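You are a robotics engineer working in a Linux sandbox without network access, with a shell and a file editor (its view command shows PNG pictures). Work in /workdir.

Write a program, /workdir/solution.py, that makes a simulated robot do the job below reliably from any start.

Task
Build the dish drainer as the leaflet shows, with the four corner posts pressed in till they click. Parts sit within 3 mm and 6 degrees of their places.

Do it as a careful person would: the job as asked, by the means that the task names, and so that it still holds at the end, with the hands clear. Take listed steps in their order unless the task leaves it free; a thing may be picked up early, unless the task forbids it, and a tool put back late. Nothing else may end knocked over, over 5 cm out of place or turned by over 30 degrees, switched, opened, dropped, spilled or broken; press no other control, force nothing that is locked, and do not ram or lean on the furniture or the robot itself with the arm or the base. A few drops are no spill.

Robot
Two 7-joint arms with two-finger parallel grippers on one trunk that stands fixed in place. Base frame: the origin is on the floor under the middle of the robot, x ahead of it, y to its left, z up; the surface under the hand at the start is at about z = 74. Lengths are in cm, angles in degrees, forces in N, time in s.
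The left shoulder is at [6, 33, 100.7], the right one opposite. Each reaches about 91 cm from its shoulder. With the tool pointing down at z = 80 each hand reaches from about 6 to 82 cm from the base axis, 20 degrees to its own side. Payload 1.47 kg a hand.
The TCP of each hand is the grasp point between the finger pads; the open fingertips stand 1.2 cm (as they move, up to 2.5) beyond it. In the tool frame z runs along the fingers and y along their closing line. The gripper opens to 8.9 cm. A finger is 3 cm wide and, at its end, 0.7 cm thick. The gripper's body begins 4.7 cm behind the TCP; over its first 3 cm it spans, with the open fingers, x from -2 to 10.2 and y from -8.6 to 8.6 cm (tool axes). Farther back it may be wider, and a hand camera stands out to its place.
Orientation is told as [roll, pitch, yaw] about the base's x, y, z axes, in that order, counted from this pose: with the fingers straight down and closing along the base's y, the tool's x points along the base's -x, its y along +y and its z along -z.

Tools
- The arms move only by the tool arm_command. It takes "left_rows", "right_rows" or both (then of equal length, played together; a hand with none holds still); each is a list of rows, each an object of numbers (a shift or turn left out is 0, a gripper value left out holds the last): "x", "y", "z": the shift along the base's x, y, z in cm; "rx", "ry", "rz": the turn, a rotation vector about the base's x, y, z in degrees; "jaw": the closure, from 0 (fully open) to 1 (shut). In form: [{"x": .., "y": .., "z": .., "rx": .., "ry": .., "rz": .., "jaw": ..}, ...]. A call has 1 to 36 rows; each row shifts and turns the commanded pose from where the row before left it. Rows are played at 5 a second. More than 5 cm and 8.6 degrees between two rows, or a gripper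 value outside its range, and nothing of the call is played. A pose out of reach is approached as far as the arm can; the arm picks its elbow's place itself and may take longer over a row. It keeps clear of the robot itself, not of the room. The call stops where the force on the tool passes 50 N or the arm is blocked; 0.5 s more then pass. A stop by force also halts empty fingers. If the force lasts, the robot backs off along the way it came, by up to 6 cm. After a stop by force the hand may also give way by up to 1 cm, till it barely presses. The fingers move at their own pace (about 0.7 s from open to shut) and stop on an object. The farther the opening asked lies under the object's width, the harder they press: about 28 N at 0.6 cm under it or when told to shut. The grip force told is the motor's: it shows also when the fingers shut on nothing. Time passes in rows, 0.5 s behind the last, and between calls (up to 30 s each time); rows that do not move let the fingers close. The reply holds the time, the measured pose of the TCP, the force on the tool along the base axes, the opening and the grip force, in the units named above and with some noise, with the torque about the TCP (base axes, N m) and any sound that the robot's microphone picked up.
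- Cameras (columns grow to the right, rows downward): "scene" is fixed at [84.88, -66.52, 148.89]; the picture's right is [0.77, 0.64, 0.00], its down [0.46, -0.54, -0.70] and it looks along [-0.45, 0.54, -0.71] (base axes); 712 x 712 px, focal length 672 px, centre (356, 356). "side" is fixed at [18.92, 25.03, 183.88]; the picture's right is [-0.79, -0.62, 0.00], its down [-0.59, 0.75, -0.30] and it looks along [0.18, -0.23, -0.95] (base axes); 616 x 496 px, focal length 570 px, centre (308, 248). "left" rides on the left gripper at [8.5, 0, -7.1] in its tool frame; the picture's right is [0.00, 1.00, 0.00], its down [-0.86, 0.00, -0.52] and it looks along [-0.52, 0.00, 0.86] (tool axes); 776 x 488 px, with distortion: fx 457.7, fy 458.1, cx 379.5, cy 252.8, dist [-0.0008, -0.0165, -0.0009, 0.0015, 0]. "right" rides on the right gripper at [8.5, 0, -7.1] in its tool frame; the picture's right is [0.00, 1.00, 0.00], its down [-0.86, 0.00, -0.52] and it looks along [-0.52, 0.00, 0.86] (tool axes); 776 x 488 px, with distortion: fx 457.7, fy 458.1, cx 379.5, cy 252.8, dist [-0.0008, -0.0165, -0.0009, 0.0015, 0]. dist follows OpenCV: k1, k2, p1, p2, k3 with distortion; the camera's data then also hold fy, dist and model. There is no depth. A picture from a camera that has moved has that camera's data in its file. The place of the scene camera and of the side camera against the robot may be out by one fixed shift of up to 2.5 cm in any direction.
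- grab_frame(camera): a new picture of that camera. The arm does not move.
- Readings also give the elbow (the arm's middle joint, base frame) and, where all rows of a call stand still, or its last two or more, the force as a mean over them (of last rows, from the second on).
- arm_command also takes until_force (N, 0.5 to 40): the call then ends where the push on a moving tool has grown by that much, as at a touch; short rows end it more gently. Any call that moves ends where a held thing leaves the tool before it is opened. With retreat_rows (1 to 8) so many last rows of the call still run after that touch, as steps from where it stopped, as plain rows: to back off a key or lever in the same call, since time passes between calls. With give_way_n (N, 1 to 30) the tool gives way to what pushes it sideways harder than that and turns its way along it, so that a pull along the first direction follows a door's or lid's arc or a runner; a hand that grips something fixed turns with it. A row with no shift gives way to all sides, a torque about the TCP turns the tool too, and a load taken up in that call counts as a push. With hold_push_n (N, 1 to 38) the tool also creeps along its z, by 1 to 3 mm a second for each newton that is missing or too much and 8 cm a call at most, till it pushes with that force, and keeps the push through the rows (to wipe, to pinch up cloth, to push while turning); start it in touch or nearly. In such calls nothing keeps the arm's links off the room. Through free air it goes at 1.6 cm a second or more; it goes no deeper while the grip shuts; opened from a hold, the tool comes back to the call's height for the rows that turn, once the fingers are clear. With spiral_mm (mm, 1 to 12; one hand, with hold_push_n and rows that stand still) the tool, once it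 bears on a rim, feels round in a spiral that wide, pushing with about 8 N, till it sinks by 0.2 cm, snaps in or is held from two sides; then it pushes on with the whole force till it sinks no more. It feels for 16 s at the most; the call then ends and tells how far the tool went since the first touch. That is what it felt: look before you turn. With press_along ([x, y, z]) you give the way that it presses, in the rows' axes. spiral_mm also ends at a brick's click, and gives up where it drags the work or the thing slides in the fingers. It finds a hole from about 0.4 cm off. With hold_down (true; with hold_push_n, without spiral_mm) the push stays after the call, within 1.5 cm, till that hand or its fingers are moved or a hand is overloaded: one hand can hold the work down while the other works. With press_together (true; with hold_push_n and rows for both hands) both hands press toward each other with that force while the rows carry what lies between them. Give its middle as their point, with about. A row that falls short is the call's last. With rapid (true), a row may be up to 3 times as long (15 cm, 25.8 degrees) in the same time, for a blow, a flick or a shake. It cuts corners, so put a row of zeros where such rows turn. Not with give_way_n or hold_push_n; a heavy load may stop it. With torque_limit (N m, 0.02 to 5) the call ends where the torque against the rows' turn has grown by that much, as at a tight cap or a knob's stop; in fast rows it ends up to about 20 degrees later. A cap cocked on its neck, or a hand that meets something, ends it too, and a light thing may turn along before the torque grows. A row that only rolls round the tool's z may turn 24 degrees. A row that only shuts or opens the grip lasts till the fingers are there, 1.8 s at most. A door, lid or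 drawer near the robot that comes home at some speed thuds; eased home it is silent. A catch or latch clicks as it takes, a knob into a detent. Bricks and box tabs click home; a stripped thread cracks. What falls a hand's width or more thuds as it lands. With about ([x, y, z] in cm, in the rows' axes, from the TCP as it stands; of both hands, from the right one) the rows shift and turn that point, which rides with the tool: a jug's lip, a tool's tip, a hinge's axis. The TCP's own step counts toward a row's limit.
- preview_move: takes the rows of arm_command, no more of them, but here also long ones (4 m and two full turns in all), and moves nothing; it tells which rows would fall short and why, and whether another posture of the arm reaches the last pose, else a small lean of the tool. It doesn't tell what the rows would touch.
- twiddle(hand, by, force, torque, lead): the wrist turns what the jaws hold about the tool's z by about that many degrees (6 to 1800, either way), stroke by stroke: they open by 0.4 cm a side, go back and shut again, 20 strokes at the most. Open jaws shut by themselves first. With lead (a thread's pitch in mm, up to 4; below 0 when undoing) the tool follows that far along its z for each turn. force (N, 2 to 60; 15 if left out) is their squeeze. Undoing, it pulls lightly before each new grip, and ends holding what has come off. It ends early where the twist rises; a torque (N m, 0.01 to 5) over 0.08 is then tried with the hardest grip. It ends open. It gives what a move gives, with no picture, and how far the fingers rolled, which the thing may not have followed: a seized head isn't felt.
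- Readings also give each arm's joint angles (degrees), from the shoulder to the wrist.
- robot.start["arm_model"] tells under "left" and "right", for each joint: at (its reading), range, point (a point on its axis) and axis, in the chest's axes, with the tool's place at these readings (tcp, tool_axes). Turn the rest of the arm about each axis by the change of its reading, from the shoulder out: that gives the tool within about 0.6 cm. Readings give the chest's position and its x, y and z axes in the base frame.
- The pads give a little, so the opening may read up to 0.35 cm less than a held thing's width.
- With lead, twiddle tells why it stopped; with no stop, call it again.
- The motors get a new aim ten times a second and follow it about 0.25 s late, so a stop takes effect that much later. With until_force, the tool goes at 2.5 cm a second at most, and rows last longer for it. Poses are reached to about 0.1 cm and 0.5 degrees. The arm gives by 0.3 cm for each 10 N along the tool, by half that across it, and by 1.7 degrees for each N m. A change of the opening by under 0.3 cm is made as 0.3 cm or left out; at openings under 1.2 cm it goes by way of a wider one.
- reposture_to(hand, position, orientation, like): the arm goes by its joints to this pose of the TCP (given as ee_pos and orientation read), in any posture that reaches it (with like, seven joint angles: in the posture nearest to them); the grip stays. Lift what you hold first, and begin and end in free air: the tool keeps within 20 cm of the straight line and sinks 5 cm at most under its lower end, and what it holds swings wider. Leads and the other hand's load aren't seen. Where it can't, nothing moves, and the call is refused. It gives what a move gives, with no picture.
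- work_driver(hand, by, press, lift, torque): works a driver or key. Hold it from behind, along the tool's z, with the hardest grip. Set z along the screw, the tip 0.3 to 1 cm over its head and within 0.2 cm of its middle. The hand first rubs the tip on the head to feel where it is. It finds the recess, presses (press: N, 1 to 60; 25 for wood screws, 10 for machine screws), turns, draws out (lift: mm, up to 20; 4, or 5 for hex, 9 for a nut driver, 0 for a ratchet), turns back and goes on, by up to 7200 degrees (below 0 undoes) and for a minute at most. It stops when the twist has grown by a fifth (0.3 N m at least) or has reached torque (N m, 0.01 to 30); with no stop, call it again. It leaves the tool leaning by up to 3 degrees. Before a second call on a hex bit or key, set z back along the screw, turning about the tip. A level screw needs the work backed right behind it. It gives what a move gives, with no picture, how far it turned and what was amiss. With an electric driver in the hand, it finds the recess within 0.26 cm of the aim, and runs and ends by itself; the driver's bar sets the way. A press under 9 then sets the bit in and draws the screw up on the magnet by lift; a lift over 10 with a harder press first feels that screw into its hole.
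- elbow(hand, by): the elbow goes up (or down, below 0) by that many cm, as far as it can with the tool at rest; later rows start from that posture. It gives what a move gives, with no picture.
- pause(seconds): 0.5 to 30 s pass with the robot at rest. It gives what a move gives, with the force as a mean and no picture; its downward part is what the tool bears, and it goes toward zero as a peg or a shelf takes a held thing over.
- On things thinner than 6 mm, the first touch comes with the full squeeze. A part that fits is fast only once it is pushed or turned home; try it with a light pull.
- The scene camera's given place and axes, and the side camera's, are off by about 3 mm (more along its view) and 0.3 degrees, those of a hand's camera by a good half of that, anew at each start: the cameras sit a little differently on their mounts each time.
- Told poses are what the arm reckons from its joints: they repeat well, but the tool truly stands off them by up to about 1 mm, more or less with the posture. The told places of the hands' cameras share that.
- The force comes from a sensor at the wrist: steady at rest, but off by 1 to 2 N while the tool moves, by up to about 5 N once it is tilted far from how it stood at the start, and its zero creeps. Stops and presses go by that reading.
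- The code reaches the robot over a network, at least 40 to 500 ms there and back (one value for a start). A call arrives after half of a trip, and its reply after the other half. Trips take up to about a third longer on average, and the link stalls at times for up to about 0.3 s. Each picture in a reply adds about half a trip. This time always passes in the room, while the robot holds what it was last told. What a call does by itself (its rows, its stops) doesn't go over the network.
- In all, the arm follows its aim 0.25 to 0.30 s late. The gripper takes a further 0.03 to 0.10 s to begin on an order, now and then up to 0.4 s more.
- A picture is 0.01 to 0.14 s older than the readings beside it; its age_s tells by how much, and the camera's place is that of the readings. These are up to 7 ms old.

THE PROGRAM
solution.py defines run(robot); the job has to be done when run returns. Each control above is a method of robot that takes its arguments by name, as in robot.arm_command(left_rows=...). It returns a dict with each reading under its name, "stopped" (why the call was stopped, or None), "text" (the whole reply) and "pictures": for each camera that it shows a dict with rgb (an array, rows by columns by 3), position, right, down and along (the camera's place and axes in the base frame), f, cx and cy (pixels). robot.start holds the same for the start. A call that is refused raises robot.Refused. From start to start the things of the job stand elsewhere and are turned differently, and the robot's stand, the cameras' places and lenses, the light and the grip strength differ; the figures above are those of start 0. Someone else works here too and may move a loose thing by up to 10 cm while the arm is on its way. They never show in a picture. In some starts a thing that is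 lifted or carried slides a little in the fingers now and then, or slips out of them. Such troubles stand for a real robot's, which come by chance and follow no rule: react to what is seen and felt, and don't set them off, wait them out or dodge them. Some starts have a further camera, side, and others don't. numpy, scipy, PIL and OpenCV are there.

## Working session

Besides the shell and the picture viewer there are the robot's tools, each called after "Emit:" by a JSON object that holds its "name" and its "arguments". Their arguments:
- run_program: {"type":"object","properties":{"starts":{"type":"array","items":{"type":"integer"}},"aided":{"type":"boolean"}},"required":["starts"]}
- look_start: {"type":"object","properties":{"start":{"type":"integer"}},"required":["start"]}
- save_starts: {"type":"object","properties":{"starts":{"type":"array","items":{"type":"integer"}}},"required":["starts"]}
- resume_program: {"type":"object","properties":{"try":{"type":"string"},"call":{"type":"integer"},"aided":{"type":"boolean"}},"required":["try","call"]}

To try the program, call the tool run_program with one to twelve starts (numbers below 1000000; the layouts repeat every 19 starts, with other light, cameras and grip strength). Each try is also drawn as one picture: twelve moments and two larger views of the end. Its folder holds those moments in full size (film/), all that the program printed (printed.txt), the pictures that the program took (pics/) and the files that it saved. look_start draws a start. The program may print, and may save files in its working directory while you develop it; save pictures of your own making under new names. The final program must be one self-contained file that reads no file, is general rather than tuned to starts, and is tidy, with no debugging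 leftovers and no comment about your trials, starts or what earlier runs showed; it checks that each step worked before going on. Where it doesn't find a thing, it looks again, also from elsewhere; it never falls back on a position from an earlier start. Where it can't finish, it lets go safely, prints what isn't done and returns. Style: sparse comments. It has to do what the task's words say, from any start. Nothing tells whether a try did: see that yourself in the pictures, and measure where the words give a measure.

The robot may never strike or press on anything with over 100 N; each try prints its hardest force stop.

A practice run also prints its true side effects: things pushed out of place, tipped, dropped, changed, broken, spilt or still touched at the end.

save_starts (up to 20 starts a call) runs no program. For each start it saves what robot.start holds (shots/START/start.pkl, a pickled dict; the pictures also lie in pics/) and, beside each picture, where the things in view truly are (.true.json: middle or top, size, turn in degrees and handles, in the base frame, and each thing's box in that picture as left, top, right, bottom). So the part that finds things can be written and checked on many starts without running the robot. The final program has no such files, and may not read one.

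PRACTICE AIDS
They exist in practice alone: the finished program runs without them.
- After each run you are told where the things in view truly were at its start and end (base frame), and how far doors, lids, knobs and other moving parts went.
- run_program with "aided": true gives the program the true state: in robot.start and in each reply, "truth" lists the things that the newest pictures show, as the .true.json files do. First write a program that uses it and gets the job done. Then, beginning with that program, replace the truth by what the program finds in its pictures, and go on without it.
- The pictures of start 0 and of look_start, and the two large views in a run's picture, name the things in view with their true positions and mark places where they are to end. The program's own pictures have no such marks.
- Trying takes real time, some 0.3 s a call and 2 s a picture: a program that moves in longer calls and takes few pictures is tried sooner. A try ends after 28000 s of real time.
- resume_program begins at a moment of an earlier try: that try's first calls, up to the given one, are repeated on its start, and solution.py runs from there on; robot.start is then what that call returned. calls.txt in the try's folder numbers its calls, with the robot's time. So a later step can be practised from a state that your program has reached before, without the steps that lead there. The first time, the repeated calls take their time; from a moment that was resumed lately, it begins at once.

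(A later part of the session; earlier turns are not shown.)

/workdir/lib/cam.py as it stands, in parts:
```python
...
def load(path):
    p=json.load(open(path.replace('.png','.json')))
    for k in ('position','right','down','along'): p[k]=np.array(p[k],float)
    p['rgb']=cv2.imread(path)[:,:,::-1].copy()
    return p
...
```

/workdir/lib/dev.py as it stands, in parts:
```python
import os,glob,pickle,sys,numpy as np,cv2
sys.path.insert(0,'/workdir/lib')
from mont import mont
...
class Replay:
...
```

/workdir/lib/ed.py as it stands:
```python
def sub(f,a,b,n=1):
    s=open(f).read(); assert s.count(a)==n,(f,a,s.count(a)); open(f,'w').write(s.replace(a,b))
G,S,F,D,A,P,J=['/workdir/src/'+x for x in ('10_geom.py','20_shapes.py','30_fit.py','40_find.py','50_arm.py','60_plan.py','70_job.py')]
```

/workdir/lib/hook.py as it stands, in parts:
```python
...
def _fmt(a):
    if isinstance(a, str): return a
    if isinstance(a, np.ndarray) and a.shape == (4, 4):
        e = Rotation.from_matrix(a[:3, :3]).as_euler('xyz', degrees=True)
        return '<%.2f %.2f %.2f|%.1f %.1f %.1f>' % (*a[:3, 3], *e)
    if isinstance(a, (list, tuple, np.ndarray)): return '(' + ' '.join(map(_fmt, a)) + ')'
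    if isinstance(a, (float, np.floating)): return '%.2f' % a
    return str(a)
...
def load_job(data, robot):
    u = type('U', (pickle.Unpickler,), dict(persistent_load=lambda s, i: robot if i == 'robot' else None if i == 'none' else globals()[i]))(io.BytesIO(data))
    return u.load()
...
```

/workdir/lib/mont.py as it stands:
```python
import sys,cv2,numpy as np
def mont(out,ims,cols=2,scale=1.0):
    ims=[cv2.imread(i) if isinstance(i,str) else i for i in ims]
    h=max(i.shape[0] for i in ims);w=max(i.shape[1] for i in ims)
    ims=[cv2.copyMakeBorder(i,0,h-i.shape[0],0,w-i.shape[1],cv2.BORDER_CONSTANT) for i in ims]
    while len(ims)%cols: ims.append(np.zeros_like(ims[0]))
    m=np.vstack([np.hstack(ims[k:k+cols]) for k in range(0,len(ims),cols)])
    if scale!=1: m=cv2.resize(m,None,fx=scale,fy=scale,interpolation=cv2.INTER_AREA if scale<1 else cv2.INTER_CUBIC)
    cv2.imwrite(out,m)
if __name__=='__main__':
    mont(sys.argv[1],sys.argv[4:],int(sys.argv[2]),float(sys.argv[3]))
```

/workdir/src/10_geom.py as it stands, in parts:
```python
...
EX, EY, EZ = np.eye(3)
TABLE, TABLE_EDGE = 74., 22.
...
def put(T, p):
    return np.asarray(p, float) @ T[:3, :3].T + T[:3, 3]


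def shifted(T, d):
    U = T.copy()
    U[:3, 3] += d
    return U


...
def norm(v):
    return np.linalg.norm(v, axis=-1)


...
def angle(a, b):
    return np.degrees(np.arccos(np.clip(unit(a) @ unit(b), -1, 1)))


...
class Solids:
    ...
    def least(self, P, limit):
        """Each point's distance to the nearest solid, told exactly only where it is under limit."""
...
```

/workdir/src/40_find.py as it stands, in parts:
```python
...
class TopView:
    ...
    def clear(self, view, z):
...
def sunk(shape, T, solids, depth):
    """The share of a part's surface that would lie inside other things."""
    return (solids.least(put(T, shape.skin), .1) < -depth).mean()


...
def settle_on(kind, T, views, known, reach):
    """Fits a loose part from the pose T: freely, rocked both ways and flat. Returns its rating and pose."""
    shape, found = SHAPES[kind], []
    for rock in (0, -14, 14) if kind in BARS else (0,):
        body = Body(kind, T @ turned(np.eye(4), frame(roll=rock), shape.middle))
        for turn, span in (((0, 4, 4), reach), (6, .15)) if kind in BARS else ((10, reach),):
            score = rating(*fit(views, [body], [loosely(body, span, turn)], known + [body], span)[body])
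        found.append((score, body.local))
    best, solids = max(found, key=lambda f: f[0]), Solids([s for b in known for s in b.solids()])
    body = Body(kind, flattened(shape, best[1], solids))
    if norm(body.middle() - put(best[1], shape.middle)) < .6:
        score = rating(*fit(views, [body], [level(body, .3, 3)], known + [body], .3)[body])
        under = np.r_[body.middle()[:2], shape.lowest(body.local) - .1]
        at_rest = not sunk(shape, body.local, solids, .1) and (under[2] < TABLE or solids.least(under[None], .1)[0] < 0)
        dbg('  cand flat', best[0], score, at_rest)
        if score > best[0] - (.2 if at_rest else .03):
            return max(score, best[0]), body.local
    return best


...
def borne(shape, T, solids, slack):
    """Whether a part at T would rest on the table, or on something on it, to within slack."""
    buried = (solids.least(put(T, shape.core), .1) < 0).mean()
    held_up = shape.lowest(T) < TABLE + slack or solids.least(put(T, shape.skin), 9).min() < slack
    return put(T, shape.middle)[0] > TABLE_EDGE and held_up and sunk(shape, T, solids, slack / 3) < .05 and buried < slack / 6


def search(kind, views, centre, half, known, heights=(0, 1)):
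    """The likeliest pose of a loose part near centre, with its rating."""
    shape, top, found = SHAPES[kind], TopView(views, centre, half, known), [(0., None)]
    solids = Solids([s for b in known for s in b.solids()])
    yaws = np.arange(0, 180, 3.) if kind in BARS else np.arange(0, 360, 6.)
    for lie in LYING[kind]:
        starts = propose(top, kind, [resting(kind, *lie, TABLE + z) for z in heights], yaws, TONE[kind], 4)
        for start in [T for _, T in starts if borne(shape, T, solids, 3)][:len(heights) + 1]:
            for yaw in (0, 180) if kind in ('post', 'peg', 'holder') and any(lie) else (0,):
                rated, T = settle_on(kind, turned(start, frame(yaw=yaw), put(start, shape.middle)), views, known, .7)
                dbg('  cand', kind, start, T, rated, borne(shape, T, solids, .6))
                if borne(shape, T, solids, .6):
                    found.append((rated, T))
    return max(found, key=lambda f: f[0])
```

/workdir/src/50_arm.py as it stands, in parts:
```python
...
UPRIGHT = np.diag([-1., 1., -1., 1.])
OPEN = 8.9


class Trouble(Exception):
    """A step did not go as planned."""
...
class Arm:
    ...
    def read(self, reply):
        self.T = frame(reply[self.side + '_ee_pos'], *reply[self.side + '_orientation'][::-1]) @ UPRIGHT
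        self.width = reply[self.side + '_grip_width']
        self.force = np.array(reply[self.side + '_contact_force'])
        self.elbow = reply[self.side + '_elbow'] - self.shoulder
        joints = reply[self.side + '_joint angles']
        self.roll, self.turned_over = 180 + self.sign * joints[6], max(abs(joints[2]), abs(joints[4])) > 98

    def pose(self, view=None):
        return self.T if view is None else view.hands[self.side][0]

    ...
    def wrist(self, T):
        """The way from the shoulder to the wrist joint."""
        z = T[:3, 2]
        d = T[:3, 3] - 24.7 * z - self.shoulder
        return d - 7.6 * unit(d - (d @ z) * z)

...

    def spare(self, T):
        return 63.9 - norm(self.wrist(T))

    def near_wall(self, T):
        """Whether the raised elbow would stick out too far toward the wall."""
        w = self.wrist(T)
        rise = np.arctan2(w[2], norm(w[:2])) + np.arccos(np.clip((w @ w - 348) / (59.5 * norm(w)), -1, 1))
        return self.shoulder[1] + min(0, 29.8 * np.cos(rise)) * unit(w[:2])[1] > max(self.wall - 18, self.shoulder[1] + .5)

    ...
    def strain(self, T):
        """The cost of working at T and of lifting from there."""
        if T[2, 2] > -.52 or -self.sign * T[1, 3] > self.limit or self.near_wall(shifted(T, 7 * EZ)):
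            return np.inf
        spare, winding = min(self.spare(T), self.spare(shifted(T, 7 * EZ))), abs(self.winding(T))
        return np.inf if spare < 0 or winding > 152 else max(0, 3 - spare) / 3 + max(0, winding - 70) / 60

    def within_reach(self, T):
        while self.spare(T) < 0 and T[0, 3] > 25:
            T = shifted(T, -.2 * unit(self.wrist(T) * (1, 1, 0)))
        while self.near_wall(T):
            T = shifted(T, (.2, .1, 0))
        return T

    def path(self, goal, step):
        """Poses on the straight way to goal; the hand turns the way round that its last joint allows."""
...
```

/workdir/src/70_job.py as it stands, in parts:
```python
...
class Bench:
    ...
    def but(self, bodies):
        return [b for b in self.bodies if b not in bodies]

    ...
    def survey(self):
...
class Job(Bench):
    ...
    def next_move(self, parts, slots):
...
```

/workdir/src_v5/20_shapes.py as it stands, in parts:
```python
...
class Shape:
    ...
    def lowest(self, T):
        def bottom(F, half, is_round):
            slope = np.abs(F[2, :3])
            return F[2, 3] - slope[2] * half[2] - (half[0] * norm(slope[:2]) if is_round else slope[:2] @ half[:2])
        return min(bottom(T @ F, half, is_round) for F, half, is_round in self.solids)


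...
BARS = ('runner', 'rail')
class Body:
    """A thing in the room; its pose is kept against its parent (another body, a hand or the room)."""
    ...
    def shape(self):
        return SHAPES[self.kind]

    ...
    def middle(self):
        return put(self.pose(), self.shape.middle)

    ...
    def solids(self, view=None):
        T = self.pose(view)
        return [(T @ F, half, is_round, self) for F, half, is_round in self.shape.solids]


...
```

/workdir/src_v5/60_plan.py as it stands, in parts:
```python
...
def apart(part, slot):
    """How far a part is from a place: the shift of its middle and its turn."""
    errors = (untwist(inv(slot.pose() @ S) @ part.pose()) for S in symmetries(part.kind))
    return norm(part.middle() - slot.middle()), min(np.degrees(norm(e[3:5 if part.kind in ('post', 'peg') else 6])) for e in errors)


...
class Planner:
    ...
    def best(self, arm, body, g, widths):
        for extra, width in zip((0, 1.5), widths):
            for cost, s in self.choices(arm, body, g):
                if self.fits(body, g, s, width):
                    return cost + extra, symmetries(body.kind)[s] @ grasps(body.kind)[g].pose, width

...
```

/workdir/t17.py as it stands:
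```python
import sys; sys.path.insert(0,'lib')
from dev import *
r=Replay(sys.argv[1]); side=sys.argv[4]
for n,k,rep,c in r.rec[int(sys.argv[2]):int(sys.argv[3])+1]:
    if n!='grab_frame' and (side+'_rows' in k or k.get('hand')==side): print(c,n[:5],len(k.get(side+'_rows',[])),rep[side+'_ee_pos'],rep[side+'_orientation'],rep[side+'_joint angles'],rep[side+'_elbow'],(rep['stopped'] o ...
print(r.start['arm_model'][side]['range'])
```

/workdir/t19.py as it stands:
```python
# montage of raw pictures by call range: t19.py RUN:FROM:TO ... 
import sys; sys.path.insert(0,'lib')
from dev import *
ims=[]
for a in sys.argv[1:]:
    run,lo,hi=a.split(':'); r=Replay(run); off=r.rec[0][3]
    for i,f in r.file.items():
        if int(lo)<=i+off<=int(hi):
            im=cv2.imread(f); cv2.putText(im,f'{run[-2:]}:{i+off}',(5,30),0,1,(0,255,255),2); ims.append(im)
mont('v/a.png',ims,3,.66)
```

```bash
cd /workdir; grep UNWIND runs/020_start*/log.txt | cut -c10-170 | head -30; python t17.py 020_start73 50 84 left | cut -c1-190; python t17.py 018_start54 40 110 left | cut -c1-190 | head -50
```

```text
start29/log.txt:19 UNWIND left <45.72 57.96 104.01|180.0 -0.1 -0.1> <45.73 57.94 103.97|180.0 0.0 -0.1> False
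start47/log.txt:13 UNWIND right <66.38 -9.83 102.89|180.0 0.0 -76.3> <66.33 -9.84 102.86|180.0 0.0 -76.3> False
start47/log.txt:313 UNWIND left <52.00 42.30 104.00|180.0 -0.1 -0.1> <51.96 42.37 104.03|180.0 0.0 -0.2> False
start48/log.txt:2 UNWIND left <48.72 32.28 104.02|-179.8 0.0 -150.9> <48.76 32.30 103.99|-180.0 0.0 -150.9> False
50 arm_c 3 [43.51, 18.47, 100.39] [0.0, 4.7, 66.8] [46.7, -15.6, -25.3, 125.5, -2.0, 68.7, -90.3] [5.41, 36.9, 130.2] 
51 elbow 0 [43.52, 18.47, 100.39] [0.0, 4.7, 66.8] [46.6, -15.6, -25.3, 125.5, -2.0, 68.7, -90.3] [5.41, 36.9, 130.2] 
52 arm_c 1 [43.52, 18.47, 100.39] [0.0, 4.7, 66.8] [46.6, -15.6, -25.3, 125.5, -2.0, 68.7, -90.3] [5.41, 36.9, 130.2] 
54 arm_c 1 [43.51, 18.45, 100.3] [0.0, 4.7, 66.8] [46.6, -15.5, -25.3, 125.6, -2.0, 68.6, -90.3] [5.41, 36.9, 130.2] 
55 elbow 0 [43.51, 18.45, 100.3] [0.0, 4.7, 66.8] [46.6, -15.5, -25.3, 125.6, -2.0, 68.6, -90.3] [5.41, 36.9, 130.2] 
56 arm_c 3 [43.81, 20.2, 98.94] [0.4, 4.5, 73.8] [46.9, -16.0, -27.9, 127.9, -3.2, 66.5, -85.0] [5.28, 37.29, 130.08] 
57 elbow 0 [43.81, 20.2, 98.94] [0.4, 4.5, 73.7] [46.9, -16.0, -27.9, 127.9, -3.2, 66.5, -85.1] [5.28, 37.29, 130.08] 
58 arm_c 3 [42.9, 24.58, 94.95] [1.3, 2.5, 95.0] [40.5, -18.1, -27.2, 136.3, -6.1, 60.5, -67.5] [3.99, 37.82, 130.01] 
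59 elbow 0 [42.88, 24.59, 94.95] [1.3, 2.5, 94.9] [40.5, -18.1, -27.2, 136.3, -6.2, 60.4, -67.5] [3.99, 37.92, 129.99] 
60 arm_c 3 [40.5, 28.29, 90.84] [1.1, 1.1, 115.3] [33.6, -21.2, -25.8, 146.2, -9.4, 53.7, -49.7] [2.11, 38.29, 129.69] 
61 elbow 0 [40.5, 28.27, 90.85] [1.1, 1.0, 115.1] [33.7, -21.2, -25.8, 146.1, -9.4, 53.8, -49.8] [2.11, 38.29, 129.69] 
62 arm_c 3 [36.0, 30.9, 86.73] [-0.1, 0.0, 136.5] [25.2, -26.8, -22.1, 158.4, -13.5, 47.4, -29.0] [-1.19, 38.51, 129.08] 
63 elbow 0 [36.0, 30.91, 86.71] [-0.1, -0.1, 137.0] [25.1, -26.7, -22.0, 158.4, -13.4, 47.4, -28.6] [-1.09, 38.51, 129.08] 
64 arm_c 2 [36.01, 30.88, 86.79] [-0.1, -0.2, 136.1] [25.3, -26.8, -22.1, 158.3, -13.5, 47.7, -29.3] [-1.2, 38.62, 129.1] 
66 elbow 0 [36.01, 30.88, 86.79] [-0.1, -0.2, 136.1] [25.3, -26.8, -22.1, 158.3, -13.5, 47.7, -29.3] [-1.18, 38.59, 128.99] 
67 arm_c 3 [34.71, 30.58, 86.66] [1.0, 0.8, 130.3] [26.1, -30.0, -23.3, 160.6, -13.7, 48.3, -34.9] [-2.49, 39.51, 128.49] 
68 elbow 0 [34.7, 30.53, 86.64] [1.0, 0.8, 130.3] [15.7, -28.4, -12.2, 160.8, -6.2, 47.4, -40.7] [-2.78, 36.6, 128.9] 
69 elbow 0 [34.69, 30.54, 86.64] [0.9, 0.8, 130.2] [15.7, -28.5, -12.3, 160.9, -6.3, 47.3, -40.6] [-2.78, 36.6, 128.9] 
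70 arm_c 3 [31.01, 29.89, 85.94] [2.9, 4.7, 113.2] [18.7, -37.5, -17.6, 167.5, -6.8, 49.3, -57.9] [-6.59, 38.91, 127.03] 
71 elbow 0 [31.03, 29.89, 85.93] [2.8, 4.7, 113.1] [18.7, -37.5, -17.6, 167.5, -6.8, 49.2, -57.9] [-6.59, 38.91, 127.03] 
72 arm_c 3 [27.09, 29.09, 85.34] [1.8, 9.1, 95.6] [19.7, -50.3, -22.2, 174.7, -9.5, 53.9, -73.8] [-11.61, 41.4, 123.09] 
73 elbow 0 [27.11, 29.11, 85.35] [1.9, 9.0, 95.6] [15.1, -48.9, -16.1, 174.7, -3.6, 53.5, -78.0] [-11.71, 39.32, 123.79] 
74 elbow 0 [27.13, 29.1, 85.36] [1.9, 9.0, 95.7] [6.4, -47.7, -5.1, 174.6, 6.7, 53.7, -85.5] [-12.01, 35.51, 124.31] 
75 elbow 0 [27.12, 29.09, 85.36] [1.9, 9.0, 95.7] [6.5, -47.7, -5.2, 174.6, 6.7, 53.7, -85.5] [-12.01, 35.51, 124.31] 
76 arm_c 3 [24.59, 28.54, 84.87] [0.0, 12.1, 83.7] [7.1, -56.5, -8.6, 179.1, 5.7, 58.1, -97.0] [-15.3, 36.39, 121.19] 
77 arm_c 1 [24.61, 28.54, 84.88] [0.0, 12.1, 83.7] [7.1, -56.4, -8.6, 179.0, 5.8, 58.1, -97.0] [-15.3, 36.39, 121.19] 
79 arm_c 2 [24.52, 29.09, 82.56] [0.5, 11.7, 84.1] [17.4, -54.5, -27.2, 181.1, -12.9, 52.5, -86.8] [-13.49, 41.6, 121.51] stopped in row 2 (left hand): the arm was blocked (forearm o
80 arm_c 1 [24.51, 29.08, 82.56] [0.5, 11.8, 84.2] [17.4, -54.5, -27.3, 181.1, -13.0, 52.5, -86.8] [-13.49, 41.6, 121.51] 
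81 arm_c 2 [24.46, 29.05, 86.57] [0.4, 11.7, 84.2] [18.3, -62.2, -24.0, 176.8, -10.4, 63.8, -84.6] [-15.79, 42.49, 118.6] 
82 arm_c 1 [24.46, 29.04, 86.6] [0.4, 11.7, 84.1] [18.4, -62.1, -23.9, 176.7, -10.4, 63.8, -84.6] [-15.82, 42.49, 118.7] 
83 elbow 0 [24.55, 29.12, 86.6] [0.5, 11.7, 84.1] [7.1, -58.8, -9.9, 176.8, 3.5, 63.0, -95.5] [-16.11, 36.7, 120.29] 
84 elbow 0 [24.55, 29.11, 86.61] [0.4, 11.7, 84.1] [7.2, -58.9, -10.0, 176.8, 3.5, 63.0, -95.5] [-16.11, 36.7, 120.29] 
[[-175.0, 175.0], [-116.0, 118.0], [-175.0, 175.0], [-3.0, 181.0], [-175.0, 175.0], [-95.0, 178.0], [-175.0, 175.0]]
40 arm_c 3 [49.7, 25.3, 101.51] [-0.3, 15.0, 167.3] [32.9, -18.8, -20.9, 131.4, -8.6, 51.4, 3.9] [3.01, 37.22, 129.99] 
41 elbow 0 [49.71, 25.3, 101.53] [-0.2, 15.1, 167.3] [32.9, -18.9, -20.9, 131.4, -8.6, 51.5, 4.0] [3.01, 37.22, 129.99] 
42 arm_c 1 [49.65, 25.19, 101.53] [-0.3, 15.1, 167.3] [32.9, -18.9, -20.8, 131.5, -8.7, 51.5, 4.1] [2.9, 37.21, 130.0] 
44 elbow 0 [49.73, 25.13, 101.54] [-0.2, 15.1, 167.3] [32.9, -18.7, -20.8, 131.3, -8.6, 51.4, 4.1] [3.0, 37.2, 129.98] 
45 arm_c 3 [49.54, 24.75, 101.36] [-1.6, 13.6, 160.5] [34.2, -18.0, -21.5, 130.4, -8.3, 53.0, -2.3] [3.39, 37.11, 130.12] 
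46 elbow 0 [49.54, 24.76, 101.38] [-1.6, 13.6, 160.6] [34.2, -18.1, -21.5, 130.4, -8.3, 53.0, -2.2] [3.39, 37.11, 130.12] 
47 arm_c 3 [48.25, 23.57, 101.22] [-3.8, 10.3, 140.1] [37.7, -18.4, -23.3, 129.7, -7.6, 56.4, -21.1] [3.58, 37.5, 130.01] 
48 elbow 0 [48.26, 23.58, 101.23] [-3.8, 10.3, 140.3] [37.7, -18.3, -23.3, 129.6, -7.5, 56.5, -21.0] [3.58, 37.5, 130.01] 
49 arm_c 3 [47.21, 22.22, 100.98] [-4.1, 6.7, 119.9] [41.3, -17.4, -24.9, 128.0, -6.5, 60.2, -40.0] [4.31, 37.4, 130.08] 
50 elbow 0 [47.24, 22.23, 100.98] [-4.1, 6.8, 120.1] [41.3, -17.4, -24.9, 128.0, -6.5, 60.2, -39.9] [4.31, 37.4, 130.08] 
51 arm_c 3 [45.97, 20.99, 100.8] [-2.8, 4.7, 100.3] [47.4, -17.3, -29.0, 126.8, -6.2, 63.7, -57.8] [4.9, 37.92, 130.0] 
52 elbow 0 [45.99, 21.04, 100.83] [-2.8, 4.8, 100.5] [47.3, -17.3, -29.0, 126.8, -6.2, 63.8, -57.7] [4.9, 37.92, 130.0] 
53 arm_c 3 [44.5, 19.56, 100.54] [-0.9, 3.9, 80.3] [50.9, -16.8, -30.2, 125.9, -5.2, 67.2, -76.1] [5.39, 37.9, 130.09] 
54 elbow 0 [44.52, 19.55, 100.53] [-0.9, 3.9, 80.4] [50.9, -16.8, -30.2, 125.8, -5.1, 67.2, -76.0] [5.51, 37.79, 130.09] 
55 arm_c 3 [43.18, 18.45, 100.28] [0.0, 5.1, 67.2] [53.2, -17.2, -31.0, 126.2, -4.0, 68.6, -88.1] [5.51, 38.1, 130.0] 
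56 elbow 0 [43.18, 18.46, 100.28] [0.0, 5.1, 67.2] [53.2, -17.2, -31.0, 126.2, -4.0, 68.6, -88.0] [5.51, 38.1, 130.0] 
57 arm_c 1 [43.17, 18.45, 100.37] [0.0, 5.1, 67.2] [53.2, -17.3, -31.0, 126.1, -4.0, 68.8, -88.0] [5.51, 38.1, 130.0] 
59 arm_c 1 [43.18, 18.45, 100.37] [0.0, 5.1, 67.2] [53.2, -17.3, -31.0, 126.1, -4.0, 68.8, -88.0] [5.51, 38.1, 130.0] 
60 elbow 0 [43.18, 18.45, 100.37] [0.0, 5.1, 67.2] [53.2, -17.3, -31.0, 126.1, -4.0, 68.8, -88.0] [5.51, 38.1, 130.0] 
61 arm_c 3 [43.38, 20.18, 99.01] [0.7, 4.9, 74.1] [51.0, -17.3, -31.4, 128.3, -4.3, 67.0, -83.4] [5.29, 38.2, 130.0] 
62 elbow 0 [43.37, 20.19, 99.01] [0.7, 4.9, 74.1] [51.0, -17.4, -31.4, 128.3, -4.4, 67.0, -83.4] [5.29, 38.2, 130.0] 
63 arm_c 3 [42.47, 24.48, 94.91] [1.5, 2.5, 95.3] [44.1, -19.3, -30.2, 136.8, -7.7, 60.8, -65.6] [4.0, 38.69, 129.89] 
64 elbow 0 [42.48, 24.48, 94.92] [1.5, 2.4, 95.2] [44.1, -19.3, -30.2, 136.8, -7.7, 60.9, -65.6] [4.0, 38.69, 129.89] 
65 arm_c 3 [39.79, 27.97, 90.8] [0.8, 1.3, 115.5] [36.5, -23.3, -28.0, 147.6, -11.4, 53.7, -47.2] [1.59, 39.39, 129.4] 
66 elbow 0 [39.8, 27.98, 90.81] [0.8, 1.2, 115.4] [19.5, -21.0, -11.5, 147.7, -3.3, 53.0, -53.9] [1.02, 35.9, 129.9] 
67 elbow 0 [39.81, 27.97, 90.82] [0.8, 1.2, 115.4] [19.5, -21.0, -11.6, 147.7, -3.3, 53.0, -53.9] [1.02, 35.9, 129.9] 
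68 arm_c 3 [35.49, 30.67, 86.85] [0.0, 0.0, 136.8] [12.9, -26.6, -8.8, 159.4, -5.4, 47.0, -34.5] [-2.09, 35.69, 129.18] 
69 arm_c 2 [35.49, 30.67, 86.71] [-0.1, -0.1, 136.3] [13.0, -26.4, -8.9, 159.5, -5.5, 46.8, -34.9] [-2.01, 35.7, 129.3] 
71 arm_c 3 [34.31, 30.46, 86.48] [1.0, 0.9, 130.5] [14.3, -29.1, -10.7, 161.8, -5.2, 47.0, -41.1] [-3.19, 36.29, 128.79] 
72 arm_c 3 [30.58, 29.61, 85.88] [2.6, 4.2, 113.1] [16.4, -38.1, -13.9, 168.3, -4.8, 49.5, -58.5] [-7.1, 38.2, 126.91] 
73 elbow 0 [30.63, 29.62, 85.89] [2.7, 4.1, 113.2] [16.4, -38.0, -14.0, 168.2, -4.7, 49.5, -58.4] [-7.1, 38.2, 126.91] 
74 arm_c 3 [26.94, 28.92, 85.29] [1.9, 9.6, 95.5] [18.1, -50.1, -20.1, 175.0, -6.9, 53.7, -75.7] [-11.8, 40.71, 123.3] 
75 elbow 0 [26.86, 28.99, 85.3] [2.0, 9.5, 95.6] [11.4, -49.0, -11.8, 175.1, 1.1, 53.7, -81.6] [-12.09, 37.8, 123.8] 
76 elbow 0 [26.87, 28.99, 85.31] [1.9, 9.6, 95.6] [11.5, -49.0, -11.9, 175.1, 1.0, 53.7, -81.6] [-12.2, 37.82, 123.79] 
77 arm_c 3 [24.45, 28.44, 84.85] [-0.1, 12.0, 83.9] [12.1, -58.3, -15.3, 179.5, -1.1, 58.3, -91.6] [-15.49, 38.99, 120.4] 
78 elbow 0 [24.47, 28.49, 84.86] [-0.1, 12.0, 83.9] [5.2, -57.0, -5.6, 179.3, 8.5, 58.6, -98.4] [-15.61, 35.49, 120.99] 
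79 elbow 0 [24.47, 28.48, 84.85] [-0.1, 12.0, 83.9] [5.2, -57.1, -5.7, 179.4, 8.4, 58.6, -98.4] [-15.61, 35.49, 120.99] 
80 arm_c 1 [24.47, 28.48, 84.85] [-0.1, 12.0, 83.9] [5.2, -57.1, -5.7, 179.4, 8.4, 58.6, -98.4] [-15.61, 35.49, 120.99] 
82 arm_c 2 [24.91, 28.46, 80.48] [3.2, 12.1, 84.5] [8.1, -40.0, -7.6, 179.8, 10.1, 44.3, -100.9] [-8.6, 35.8, 126.51] 
83 arm_c 3 [24.7, 28.53, 78.02] [3.1, 12.1, 84.5] [5.0, -32.2, -0.6, 181.1, 20.0, 36.2, -108.1] [-5.1, 34.01, 128.3] 
84 arm_c 1 [24.7, 28.52, 78.03] [3.5, 11.8, 84.6] [5.0, -31.9, -0.4, 180.8, 19.7, 36.5, -107.6] [-5.01, 33.99, 128.4] 
86 arm_c 3 [24.67, 28.45, 81.01] [3.4, 11.7, 84.5] [2.5, -42.0, 0.7, 179.6, 16.4, 47.6, -104.5] [-9.7, 33.61, 126.0] 
87 arm_c 4 [25.78, 26.82, 87.89] [3.4, 13.4, 90.4] [0.8, -51.9, 3.1, 171.9, 17.9, 63.9, -95.8] [-13.79, 33.01, 122.92] 
88 arm_c 3 [31.05, 22.48, 87.87] [5.9, 17.6, 107.2] [3.6, -36.9, 7.3, 165.8, 29.3, 52.1, -82.6] [-7.41, 33.21, 127.3] 
89 arm_c 3 [36.94, 18.71, 87.96] [12.0, 21.1, 125.8] [5.1, -22.4, 9.1, 157.2, 39.6, 43.8, -71.6] [-0.4, 32.71, 129.79] 
90 arm_c 3 [38.54, 12.77, 87.92] [20.1, 22.9, 144.2] [10.2, -17.0, 13.5, 154.8, 53.9, 35.9, -59.4] [2.21, 32.4, 130.19] 
91 arm_c 3 [38.92, 5.98, 87.92] [30.6, 20.1, 162.5] [15.8, -10.6, 18.3, 150.7, 69.8, 28.7, -48.7] [5.08, 31.5, 130.39] 
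92 arm_c 3 [42.08, 0.72, 87.99] [40.1, 14.5, 179.2] [18.3, -0.5, 20.3, 141.7, 84.6, 23.3, -43.8] [9.8, 29.8, 130.0] 
93 arm_c 3 [44.28, -2.67, 87.87] [45.4, 8.7, -171.4] [19.3, 6.3, 21.3, 134.9, 93.5, 21.0, -41.2] [13.02, 28.5, 129.28] 
94 arm_c 1 [44.32, -2.67, 86.5] [45.4, 8.7, -171.4] [19.4, 8.5, 21.2, 134.3, 97.0, 20.6, -45.7] [14.01, 28.2, 128.88] 
```

```bash
cd /workdir; head -60 runs/020_start63/log.txt | cut -c1-150
```

```text
0 fixture base <48.35 -2.48 74.00|0.0 -0.0 -92.2> 0.86
9 lens <0.06 0.09 0.40|0.0 0.1 0.0> <48.50 -2.30 74.00|0.0 -0.0 -92.1> (0.85 1849)
17 fixture tray <48.49 -35.19 74.00|0.0 0.0 -0.0> 0.82
17   cand flat 0.65 0.28 False
17   cand holder <65.75 -31.68 75.00|0.0 0.0 -18.0> <65.40 -31.94 74.60|-3.1 8.1 -23.5> 0.65 True
17   cand flat 0.66 0.28 False
17   cand holder <66.75 -32.08 74.00|0.0 0.0 -18.0> <65.40 -31.94 74.60|-3.1 8.1 -23.4> 0.66 True
17   cand holder <37.35 -7.48 74.00|0.0 0.0 0.0> <37.01 -7.76 73.33|0.2 0.8 -0.2> 0.19 True
17   cand flat 0.35 0.31 False
17   cand holder <63.76 -31.19 77.48|18.0 90.0 0.0> <63.05 -31.13 77.22|-9.8 84.5 -29.2> 0.35 True
17   cand flat 0.24 0.28 False
17   cand holder <63.76 -31.19 77.48|18.0 90.0 0.0> <71.10 -34.06 77.48|-157.9 90.0 0.0> 0.28 True
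17   cand flat 0.35 0.34 False
17   cand holder <66.65 -36.48 76.48|-72.0 90.0 0.0> <66.43 -36.47 77.48|-72.4 90.0 0.0> 0.35 True
17   cand flat 0.28 0.23 False
17   cand holder <66.65 -36.48 76.48|-72.0 90.0 0.0> <68.97 -28.65 77.36|84.0 77.5 -27.1> 0.28 True
17   cand holder <68.74 -32.78 76.48|-162.0 90.0 0.0> <68.21 -33.14 76.14|56.9 78.2 -149.1> 0.21 True
17   cand holder <68.74 -32.78 76.48|-162.0 90.0 0.0> <60.58 -29.46 76.88|-129.2 83.5 -153.7> 0.30 False
17   cand flat 0.47 0.33 False
17   cand holder <67.45 -27.69 79.23|90.0 0.0 -18.0> <67.81 -28.07 78.57|86.7 11.2 -24.5> 0.47 True
17   cand flat 0.49 0.29 False
17   cand holder <67.45 -27.69 79.23|90.0 0.0 -18.0> <64.13 -35.84 79.39|93.3 -8.6 156.6> 0.49 True
17   cand holder <65.44 -36.32 78.23|90.0 0.0 156.0> <64.68 -35.92 78.74|91.7 -15.0 157.4> 0.51 True
17   cand flat 0.47 0.33 False
17   cand holder <65.44 -36.32 78.23|90.0 0.0 156.0> <67.77 -28.10 78.55|86.0 11.2 -24.6> 0.47 True
17   cand holder <61.96 -28.59 78.23|90.0 0.0 72.0> <61.75 -28.75 77.93|87.1 0.6 73.1> 0.30 True
17   cand holder <61.96 -28.59 78.23|90.0 0.0 72.0> <69.71 -31.24 78.58|95.6 0.2 -109.1> 0.23 True
17 loose holder <65.40 -31.94 74.60|-3.1 8.1 -23.4> 0.66
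24 lens <0.16 -0.07 0.24|0.2 0.0 0.1> <48.48 -2.38 74.00|0.0 -0.0 -92.3> (0.89 1863)
31 fixture rack <46.00 27.84 74.00|0.0 -0.0 -4.9> 0.85
31   cand flat 0.81 0.79 True
31   cand runner <65.35 38.52 74.00|0.0 0.0 90.0> <65.27 38.61 74.00|-0.0 -0.0 88.8> 0.81 True
31   cand flat 0.81 0.79 True
31   cand runner <64.55 38.92 75.00|0.0 0.0 90.0> <65.27 38.61 74.00|-0.0 -0.0 88.8> 0.81 True
31   cand flat 0.56 0.54 True
31   cand runner <65.35 41.12 74.00|0.0 0.0 90.0> <65.32 41.10 74.00|-0.0 -0.0 88.8> 0.56 True
31   cand flat 0.79 0.30 True
31   cand runner <64.35 38.52 75.00|90.0 0.0 90.0> <64.74 38.65 74.84|57.8 -0.1 88.8> 0.79 True
31   cand flat 0.79 0.31 True
31   cand runner <63.75 38.72 76.00|90.0 0.0 90.0> <64.74 38.65 74.85|57.8 -0.1 88.8> 0.79 True
31   cand flat 0.65 0.24 True
31   cand runner <64.35 35.92 75.00|90.0 0.0 90.0> <64.63 36.35 74.96|59.4 -0.0 88.8> 0.65 True
31 loose runner <65.27 38.61 74.00|-0.0 -0.0 88.8> 0.81
31   cand flat 0.87 0.80 True
31   cand runner <64.55 38.92 75.00|0.0 0.0 90.0> <65.27 38.60 74.00|-0.0 -0.0 88.7> 0.87 False
31   cand flat 0.58 0.55 False
31   cand runner <64.55 36.32 75.00|0.0 0.0 90.0> <65.20 36.12 74.10|-1.3 -0.3 88.9> 0.58 False
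31   cand flat 0.57 0.53 False
31   cand runner <64.55 41.52 75.00|0.0 0.0 90.0> <65.30 41.12 74.11|-1.2 -0.1 88.8> 0.57 False
31   cand runner <63.75 38.52 76.00|90.0 0.0 90.0> <64.71 38.45 74.88|59.0 0.3 88.8> 0.68 False
31   cand flat 0.49 0.34 False
31   cand runner <44.27 44.91 75.00|90.0 0.0 6.0> <44.24 44.48 75.23|110.5 0.8 7.9> 0.49 True
31   cand runner <63.95 41.12 76.00|90.0 0.0 90.0> <64.76 41.13 74.84|60.0 -0.2 88.9> 0.50 False
31 loose runner <44.24 44.48 75.23|110.5 0.8 7.9> 0.49
31 fixture leaflet <67.11 -2.18 74.00|-0.0 0.0 2.1> 0.96
53   cand flat 0.23 0.18 False
53   cand runner <57.15 1.72 75.00|0.0 0.0 90.0> <57.06 1.86 74.90|15.0 4.8 84.3> 0.23 False
53   cand flat 0.21 0.18 False
53   cand runner <57.15 4.32 75.00|0.0 0.0 90.0> <57.27 4.37 74.72|15.2 2.1 91.0> 0.21 False
53   cand flat 0.24 0.22 False
```

```bash
cd /workdir; python - <<'E'
import sys; sys.path.insert(0,'lib')
from dev import *
r=Replay('020_start73'); j=Job(r); a=j.arms[1]; rows=[]
for n,k,rep,c in r.rec[1:600]:
    if n!='grab_frame': a.read(rep); rows.append((rep['left_joint angles'][3],norm(a.wrist(a.T))))
rows=np.array(rows)
for q in (140,150,155,160,165,170,175,179,181):
    k=abs(rows[:,0]-q)<1.3; print(q,rows[k,1].mean().round(1) if k.any() else '',rows[k,1].std().round(1) if k.any() else '')
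E
cat > t21.py <<'E'
# offline survey test: t21.py RUN_GLOB...
import sys,json,time,warnings; sys.path.insert(0,'lib'); warnings.simplefilter('ignore')
from dev import *
import dev
L=[]; dev.dbg=lambda *a:L.append(a)
Arm.unwind=lambda s:None
def truth(n):
    out={}
    for f in glob.glob(f'shots/{n%19}/pics/*.true.json'):
        d=json.load(open(f)); d=d['things'] if isinstance(d,dict) else d
        for t in d:
            nm=t['name']
            if 'runner' in nm or 'holder' in nm: out[tuple(t['middle'])]='runner' if 'runner' in nm else 'holder'
    return out
for d in sorted(sum((glob.glob('runs/'+a) for a in sys.argv[1:]),[])):
    run=d.split('/')[1]; n=int(run.split('start')[1]); r=Replay(run+'/../'+run); L.clear()
    r.rec=[(('elbow',)+x[1:]) if x[0]=='reposture_to' else x for x in r.rec]
    j=r.job=Job(r); t=time.time()
    try: j.survey(); end=''
    except End: end='END'
    except Lost as e: end=str(e)
    tr=truth(n); cands=[]; s=f'{run} L{n%19} {time.time()-t:.0f}s {end}'
    for a in L:
        if a[0]=='  cand' and a[-1]: cands.append((a[4],a[3]))
        if a[0] in('loose','found'):
            kind=a[1]; T,rated=(a[2],a[3]) if a[0]=='loose' else (a[4],a[3])
            if T is None: s+=f' | {kind[0]} none'; continue
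            b=Body(kind,T); err=min(norm(b.middle()-p) for p,k in tr.items() if k==kind)
            alt=max([c for c in cands if min(apart(Body(kind,c[1]),b)[1],99)>12 and norm(Body(kind,c[1]).middle()-b.middle())<1.5],default=(0,),key=lambda c:c[0])[0]
            s+=f' | {"F:" if a[0]=="found" else ""}{kind[0]} {rated:.2f} e{err:.1f} t{angle(T[:3,2],EZ):.0f} alt{alt:.2f}'; cands=[]
    print(s,flush=True)
E
head -c 600 shots/6/pics/000_left.true.json
```

```text
140 34.1 0.3
150 29.5 0.2
155 26.8 0.4
160 24.0 0.3
165 21.9 0.3
170 18.8 0.2
175 16.4 0.5
179 14.6 0.3
181 13.2 0.4
{"time_s": 0.0, "things": [{"name": "drainer base", "centre": [48.5, -2.3, 75.2], "size": [28.0, 20.0, 2.5], "yaw": -92.0, "tilt": 0, "foot_top_z": [74.0, 76.5], "box": [82, 97, 428, 310]}, {"name": "hoop runner", "centre": [44.3, 44.2, 75.2], "size": [17.6, 2.0, 1.6], "yaw": 8.0, "tilt": 30, "foot_top_z": [74.0, 76.4], "box": [746, 129, 789, 265]}, {"name": "hoop runner", "centre": [65.2, 38.7, 74.8], "size": [17.6, 2.0, 1.6], "yaw": -91.0, "tilt": 0, "foot_top_z": [74.0, 75.6], "box": [573, 336, 738, 362]}, {"name": "plate hoop", "centre": [54.8, 37.5, 79.4], "size": [0.6, 8.7, 8.4], "yaw": 
```

```bash
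cd /workdir; sed -i "s/t\['middle'\]/t['centre']/" t21.py; cat > /tmp/e.py <<'E'
import sys; sys.path.insert(0,'/workdir/lib')
from ed import *
sub(D,'''    buried = (solids.least(put(T, shape.core), .1) < 0).mean()
    held_up = shape.lowest(T) < TABLE + slack or solids.least(put(T, shape.skin), 9).min() < slack
    return put(T, shape.middle)[0] > TABLE_EDGE and held_up and sunk(shape, T, solids, slack / 3) < .05 and buried < slack / 6
''','''    buried, height = (solids.least(put(T, shape.core), .1) < 0).mean(), shape.lowest(T) - TABLE
    rests = height > -slack and min(height, solids.least(put(T, shape.skin), 9).min()) < slack
    return rests and put(T, shape.middle)[0] > TABLE_EDGE and sunk(shape, T, solids, slack / 3) < .05 and buried < slack / 6
''')
sub(D,"for start in [T for _, T in starts if borne(shape, T, solids, 3)][:len(heights) + 1]:",
      "for start in [T for _, T in starts if borne(shape, T, solids, 2)][:7 if kind in BARS else len(heights) + 1]:")
E
python /tmp/e.py; (python t21.py '020_start[2-5]*' > /tmp/o1 2>&1 & python t21.py '020_start[6-7]*' > /tmp/o2 2>&1; wait); cat /tmp/o1 /tmp/o2
```

```text
020_start29 L10 55s  | h 0.64 e0.1 t0 alt0.49 | r 0.72 e0.1 t0 alt0.44 | r 0.70 e0.1 t0 alt0.49
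020_start47 L9 48s  | h 0.72 e0.1 t0 alt0.46 | r 0.76 e0.1 t0 alt0.45 | r 0.76 e0.2 t0 alt0.50
020_start48 L10 54s  | h 0.68 e0.0 t0 alt0.53 | r 0.83 e0.1 t0 alt0.00 | r 0.83 e0.2 t0 alt0.50
020_start57 L0 41s  | h 0.59 e0.1 t0 alt0.49 | r 0.88 e0.1 t8 alt0.50 | r 0.85 e0.0 t0 alt0.44
020_start58 L1 37s  | h 0.76 e0.0 t0 alt0.63 | r 0.86 e0.0 t5 alt0.61 | r 0.85 e0.1 t0 alt0.48
020_start59 L2 44s  | h 0.72 e0.0 t0 alt0.58 | r 0.75 e0.0 t0 alt0.47 | r 0.71 e0.0 t0 alt0.00
020_start60 L3 57s  | h 0.64 e0.1 t0 alt0.54 | r 0.88 e0.0 t0 alt0.00 | r 0.85 e0.1 t90 alt0.44
020_start61 L4 53s  | h 0.73 e0.1 t0 alt0.57 | r 0.84 e0.1 t0 alt0.00 | r 0.84 e0.1 t9 alt0.00
020_start62 L5 66s  | h 0.77 e0.0 t0 alt0.55 | r 0.78 e0.0 t0 alt0.73 | r 0.06 e11.5 t81 alt0.00 | F:r 0.78 e0.1 t0 alt0.46
020_start63 L6 44s  | h 0.66 e0.1 t9 alt0.51 | r 0.81 e0.1 t0 alt0.79 | r 0.83 e0.1 t30 alt0.49
020_start64 L7 40s  | h 0.73 e0.0 t0 alt0.60 | r 0.74 e0.1 t0 alt0.48 | r 0.74 e0.1 t0 alt0.42
020_start73 L16 52s  | h 0.73 e0.0 t0 alt0.53 | r 0.74 e0.1 t90 alt0.41 | r 0.70 e0.1 t90 alt0.43
```

```bash
cd /workdir; cat > /tmp/e.py <<'E'
import sys; sys.path.insert(0,'/workdir/lib')
from ed import *
sub(D,'''            return max(score, best[0]), body.local
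    return best
''','''            return max(score, best[0]), body.local
    return best[0] - .05 * (kind in BARS), best[1]
''')
sub(A,'''    def spare(self, T):
        return 63.9 - norm(self.wrist(T))

''','')
sub(A,'''        spare, winding = min(self.spare(T), self.spare(shifted(T, 7 * EZ))), abs(self.winding(T))
        return np.inf if spare < 0 or winding > 152 else max(0, 3 - spare) / 3 + max(0, winding - 70) / 60
''','''        near, far = sorted(norm(self.wrist(U)) for U in (T, shifted(T, 7 * EZ)))
        winding = abs(self.winding(T))
        if near < FOLDED or far > STRETCHED or winding > 152:
            return np.inf
        return max(0, FOLDED + 7 - near) / 3 + max(0, far + 3 - STRETCHED) / 3 + max(0, winding - 70) / 60
''')
sub(A,'''        while self.spare(T) < 0 and T[0, 3] > 25:
''','''        while norm(self.wrist(T)) > STRETCHED and T[0, 3] > 25:
''')
sub(A,'''        while self.near_wall(T):
''','''        while self.near_wall(T) or norm(self.wrist(T)) < FOLDED:
''')
sub(A,'''OPEN = 8.9
''','''OPEN = 8.9
# The wrist's least and greatest distance from the shoulder.
FOLDED, STRETCHED = 18., 63.9
''')
E
python /tmp/e.py; grep -n "spare" src/*.py; cat t2.py; cat t9.py
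```

```text
# offline planner test on layouts
import sys,time; sys.path.insert(0,'lib')
from dev import *
import dev
dev.dbg=lambda *a:None
STATE=open('runs/010_start5/state_34.pkl','rb').read()
L=pickle.load(open('v/layouts.pkl','rb'))
def make(i):
    j=load_job(STATE,None); j.bodies=[]; j.homes=[]; j.boards=[]; j.placed={}; j.slots={}; j.failed=[]
    for k,T in L[i]:
        b=j.add(k,T)
        if k=='base': j.base=b
        if k in STOCK:
            j.boards.append(b)
            for part,local,depth in STOCK[k]: j.homes.append(Slot(part,local,b,depth)); j.add(part,local,b)
    c=j.centre=j.base.local[:3,3].copy()
    j.arms[0].limit,j.arms[1].limit=c[1]+21,29-c[1]; j.arms[0].wall=j.arms[1].wall=c[1]+61
    j.add('leaflet',frame(c+(18,0,0)))
    return j
def lean(T): return round(angle(T[:3,2],-EZ))
def do(j,todo):
    out=''
    for n in range(5):
        p=j.choose(todo); a=p.arm
        out+='%s%d>%d'%(a.side[0].upper(),lean(p.part.pose()@p.take),lean(p.slot.pose()@p.leave))
        if p.slot.parent is None:
            a.T=p.slot.pose()@p.leave; a.width=grasps(p.part.kind)[p.grasp].width; p.part.parent=a; p.part.local=inv(p.take); out+='~'
        else:
            p.part.parent,p.part.local=p.slot.parent,p.slot.local
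            if p.slot in todo: j.placed[p.slot]=p.part; return out
            out+='_'
    return out+'LOOP'
def sim(j,drop=None):
    res=[]
    def step(kind,depth,places):
        slots=[Slot(kind,frame(p),parent,depth) for parent,p in places]
        while todo:=[s for s in slots if s not in j.placed]:
            if drop: drop(j,kind,todo)
            res.append(kind[:2]+':'+do(j,todo))
        return [j.placed[s] for s in slots]
    j.step=step
    try: j.build()
    except Lost as e: res.append('LOST '+str(e))
    return res
if __name__=='__main__':
  for i in map(int,sys.argv[1:]):
    t=time.time(); r=sim(make(i)); print(i,'%.0fs'%(time.time()-t),' '.join(x for x in r if not x.endswith('0>0') or len(x)>7),flush=True)
from t2 import *
import collections
rng=np.random.default_rng(int(sys.argv[1]))
stat=collections.defaultdict(list)
for i in rng.permutation(19)[:int(sys.argv[2])]:
    j=make(i)
    def drop(j,kind,todo):
        part=[b for b in j.but(j.placed.values()) if b.kind==kind][0]
        if rng.random()<.4 and kind in('hoop','post','peg'): return
        old=part.parent,part.local
        sol=Solids([s for b in j.but([part]) for s in b.solids()])
        for n in range(999):
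            lie=LYING[kind][rng.integers(len(LYING[kind]))]
            y=rng.uniform(-5,40) if kind in('runner','hoop') else rng.uniform(-45,12)
            T=frame(j.centre*(1,1,0)+(rng.uniform(-18,15),y,0),rng.uniform(0,360))@resting(kind,*lie,TABLE)
            T=flattened(part.shape,T,sol)
            if sunk(part.shape,T,sol,.03)==0: break
        part.parent,part.local=None,T
        saved=[(a.T,a.width) for a in j.arms]; t=time.time()
        placed=dict(j.placed); others=[b for b in j.but(j.placed.values()) if b.kind==kind and b is not part]
        j.placed.update({id(b):b for b in others})
        try: r=do(j,todo[:1])
        except Lost: r='LOST'
        stat[kind].append('%s[%d %s z%.0f %.0f,%.0f]%.0fs'%(r,i,''.join(str(a//90) for a in lie),part.shape.lowest(T)-74,*(part.middle()-j.centre)[:2],time.time()-t) if r=='LOST' or time.time()-t>8 else r)
        j.placed=placed; part.parent,part.local=old
    sim(j,drop)
for k,v in stat.items(): print(k,len(v),sum('LOST' in x for x in v),' '.join(v))
```

```bash
cd /workdir; cat > t22.py <<'E'
# plans for the last saved state of a run: t22.py RUN...
import sys,time,warnings; sys.path.insert(0,'lib'); warnings.simplefilter('ignore')
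from dev import *
import dev
for run in sys.argv[1:]:
    d=glob.glob(f'runs/{run}*')[0]; st=max(int(f.split('_')[-1][:-4]) for f in glob.glob(d+'/state_*.pkl'))
    j=load_job(open(f'{d}/state_{st}.pkl','rb').read(),None); j.failed=[]
    kind=list(j.slots)[-1]; todo=[s for s in j.slots[kind] if s not in j.placed]
    parts=[b for b in j.but(j.placed.values()) if b.kind==kind and b.parent is None]; t=time.time()
    p=j.next_move(parts,todo)
    print(run,kind,dev._fmt(parts[0].pose()),p and (p.arm.side,round(p.cost,1),dev._fmt(p.take),p.opening),'%.0fs'%(time.time()-t),flush=True)
E
(python t2.py 5 14 16 3 9 > /tmp/o1 2>&1 & python t22.py 020_start48 020_start60 020_start61 020_start57 020_start73 019_start45 > /tmp/o2 2>&1; wait); cat /tmp/o1 /tmp/o2; python t19.py 020_start48:228:234 020_start60:330:336 020_start61:391:397 020_start57:581:587
```

```text
5 3s ru:L12>12
14 3s ru:R3>0 ru:L12>12
16 7s ru:L12>46~R46>12 ru:L35>55~R46>12 pe:L12>12
3 3s ru:L0>45~R46>12 pe:R12>12
9 5s ru:L12>12 ho:L12>12 ho:L12>12 ho:L12>12 ho:L12>12 ho:R12>12 po:R12>12 po:L12>12 ra:R24>24 pe:R12>12 pe:R24>24
020_start48 hoop <74.10 29.54 75.66|-93.7 72.0 167.6> None 1s
020_start60 divider <51.97 -18.05 74.15|90.0 0.0 -97.1> None 1s
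020_start61 rail <57.22 -26.86 75.90|90.0 -0.0 -0.9> None 3s
020_start57 post <53.58 -32.80 75.70|-164.4 90.0 0.0> None 5s
020_start73 hoop <46.42 2.66 75.99|-102.8 82.0 -45.0> ('left', np.float64(1.9), '<-2.64 -4.00 4.69|180.0 74.0 180.0>', np.float64(2.3)) 1s
019_start45 divider <40.73 -5.14 74.72|82.4 -14.6 65.2> None 1s
```

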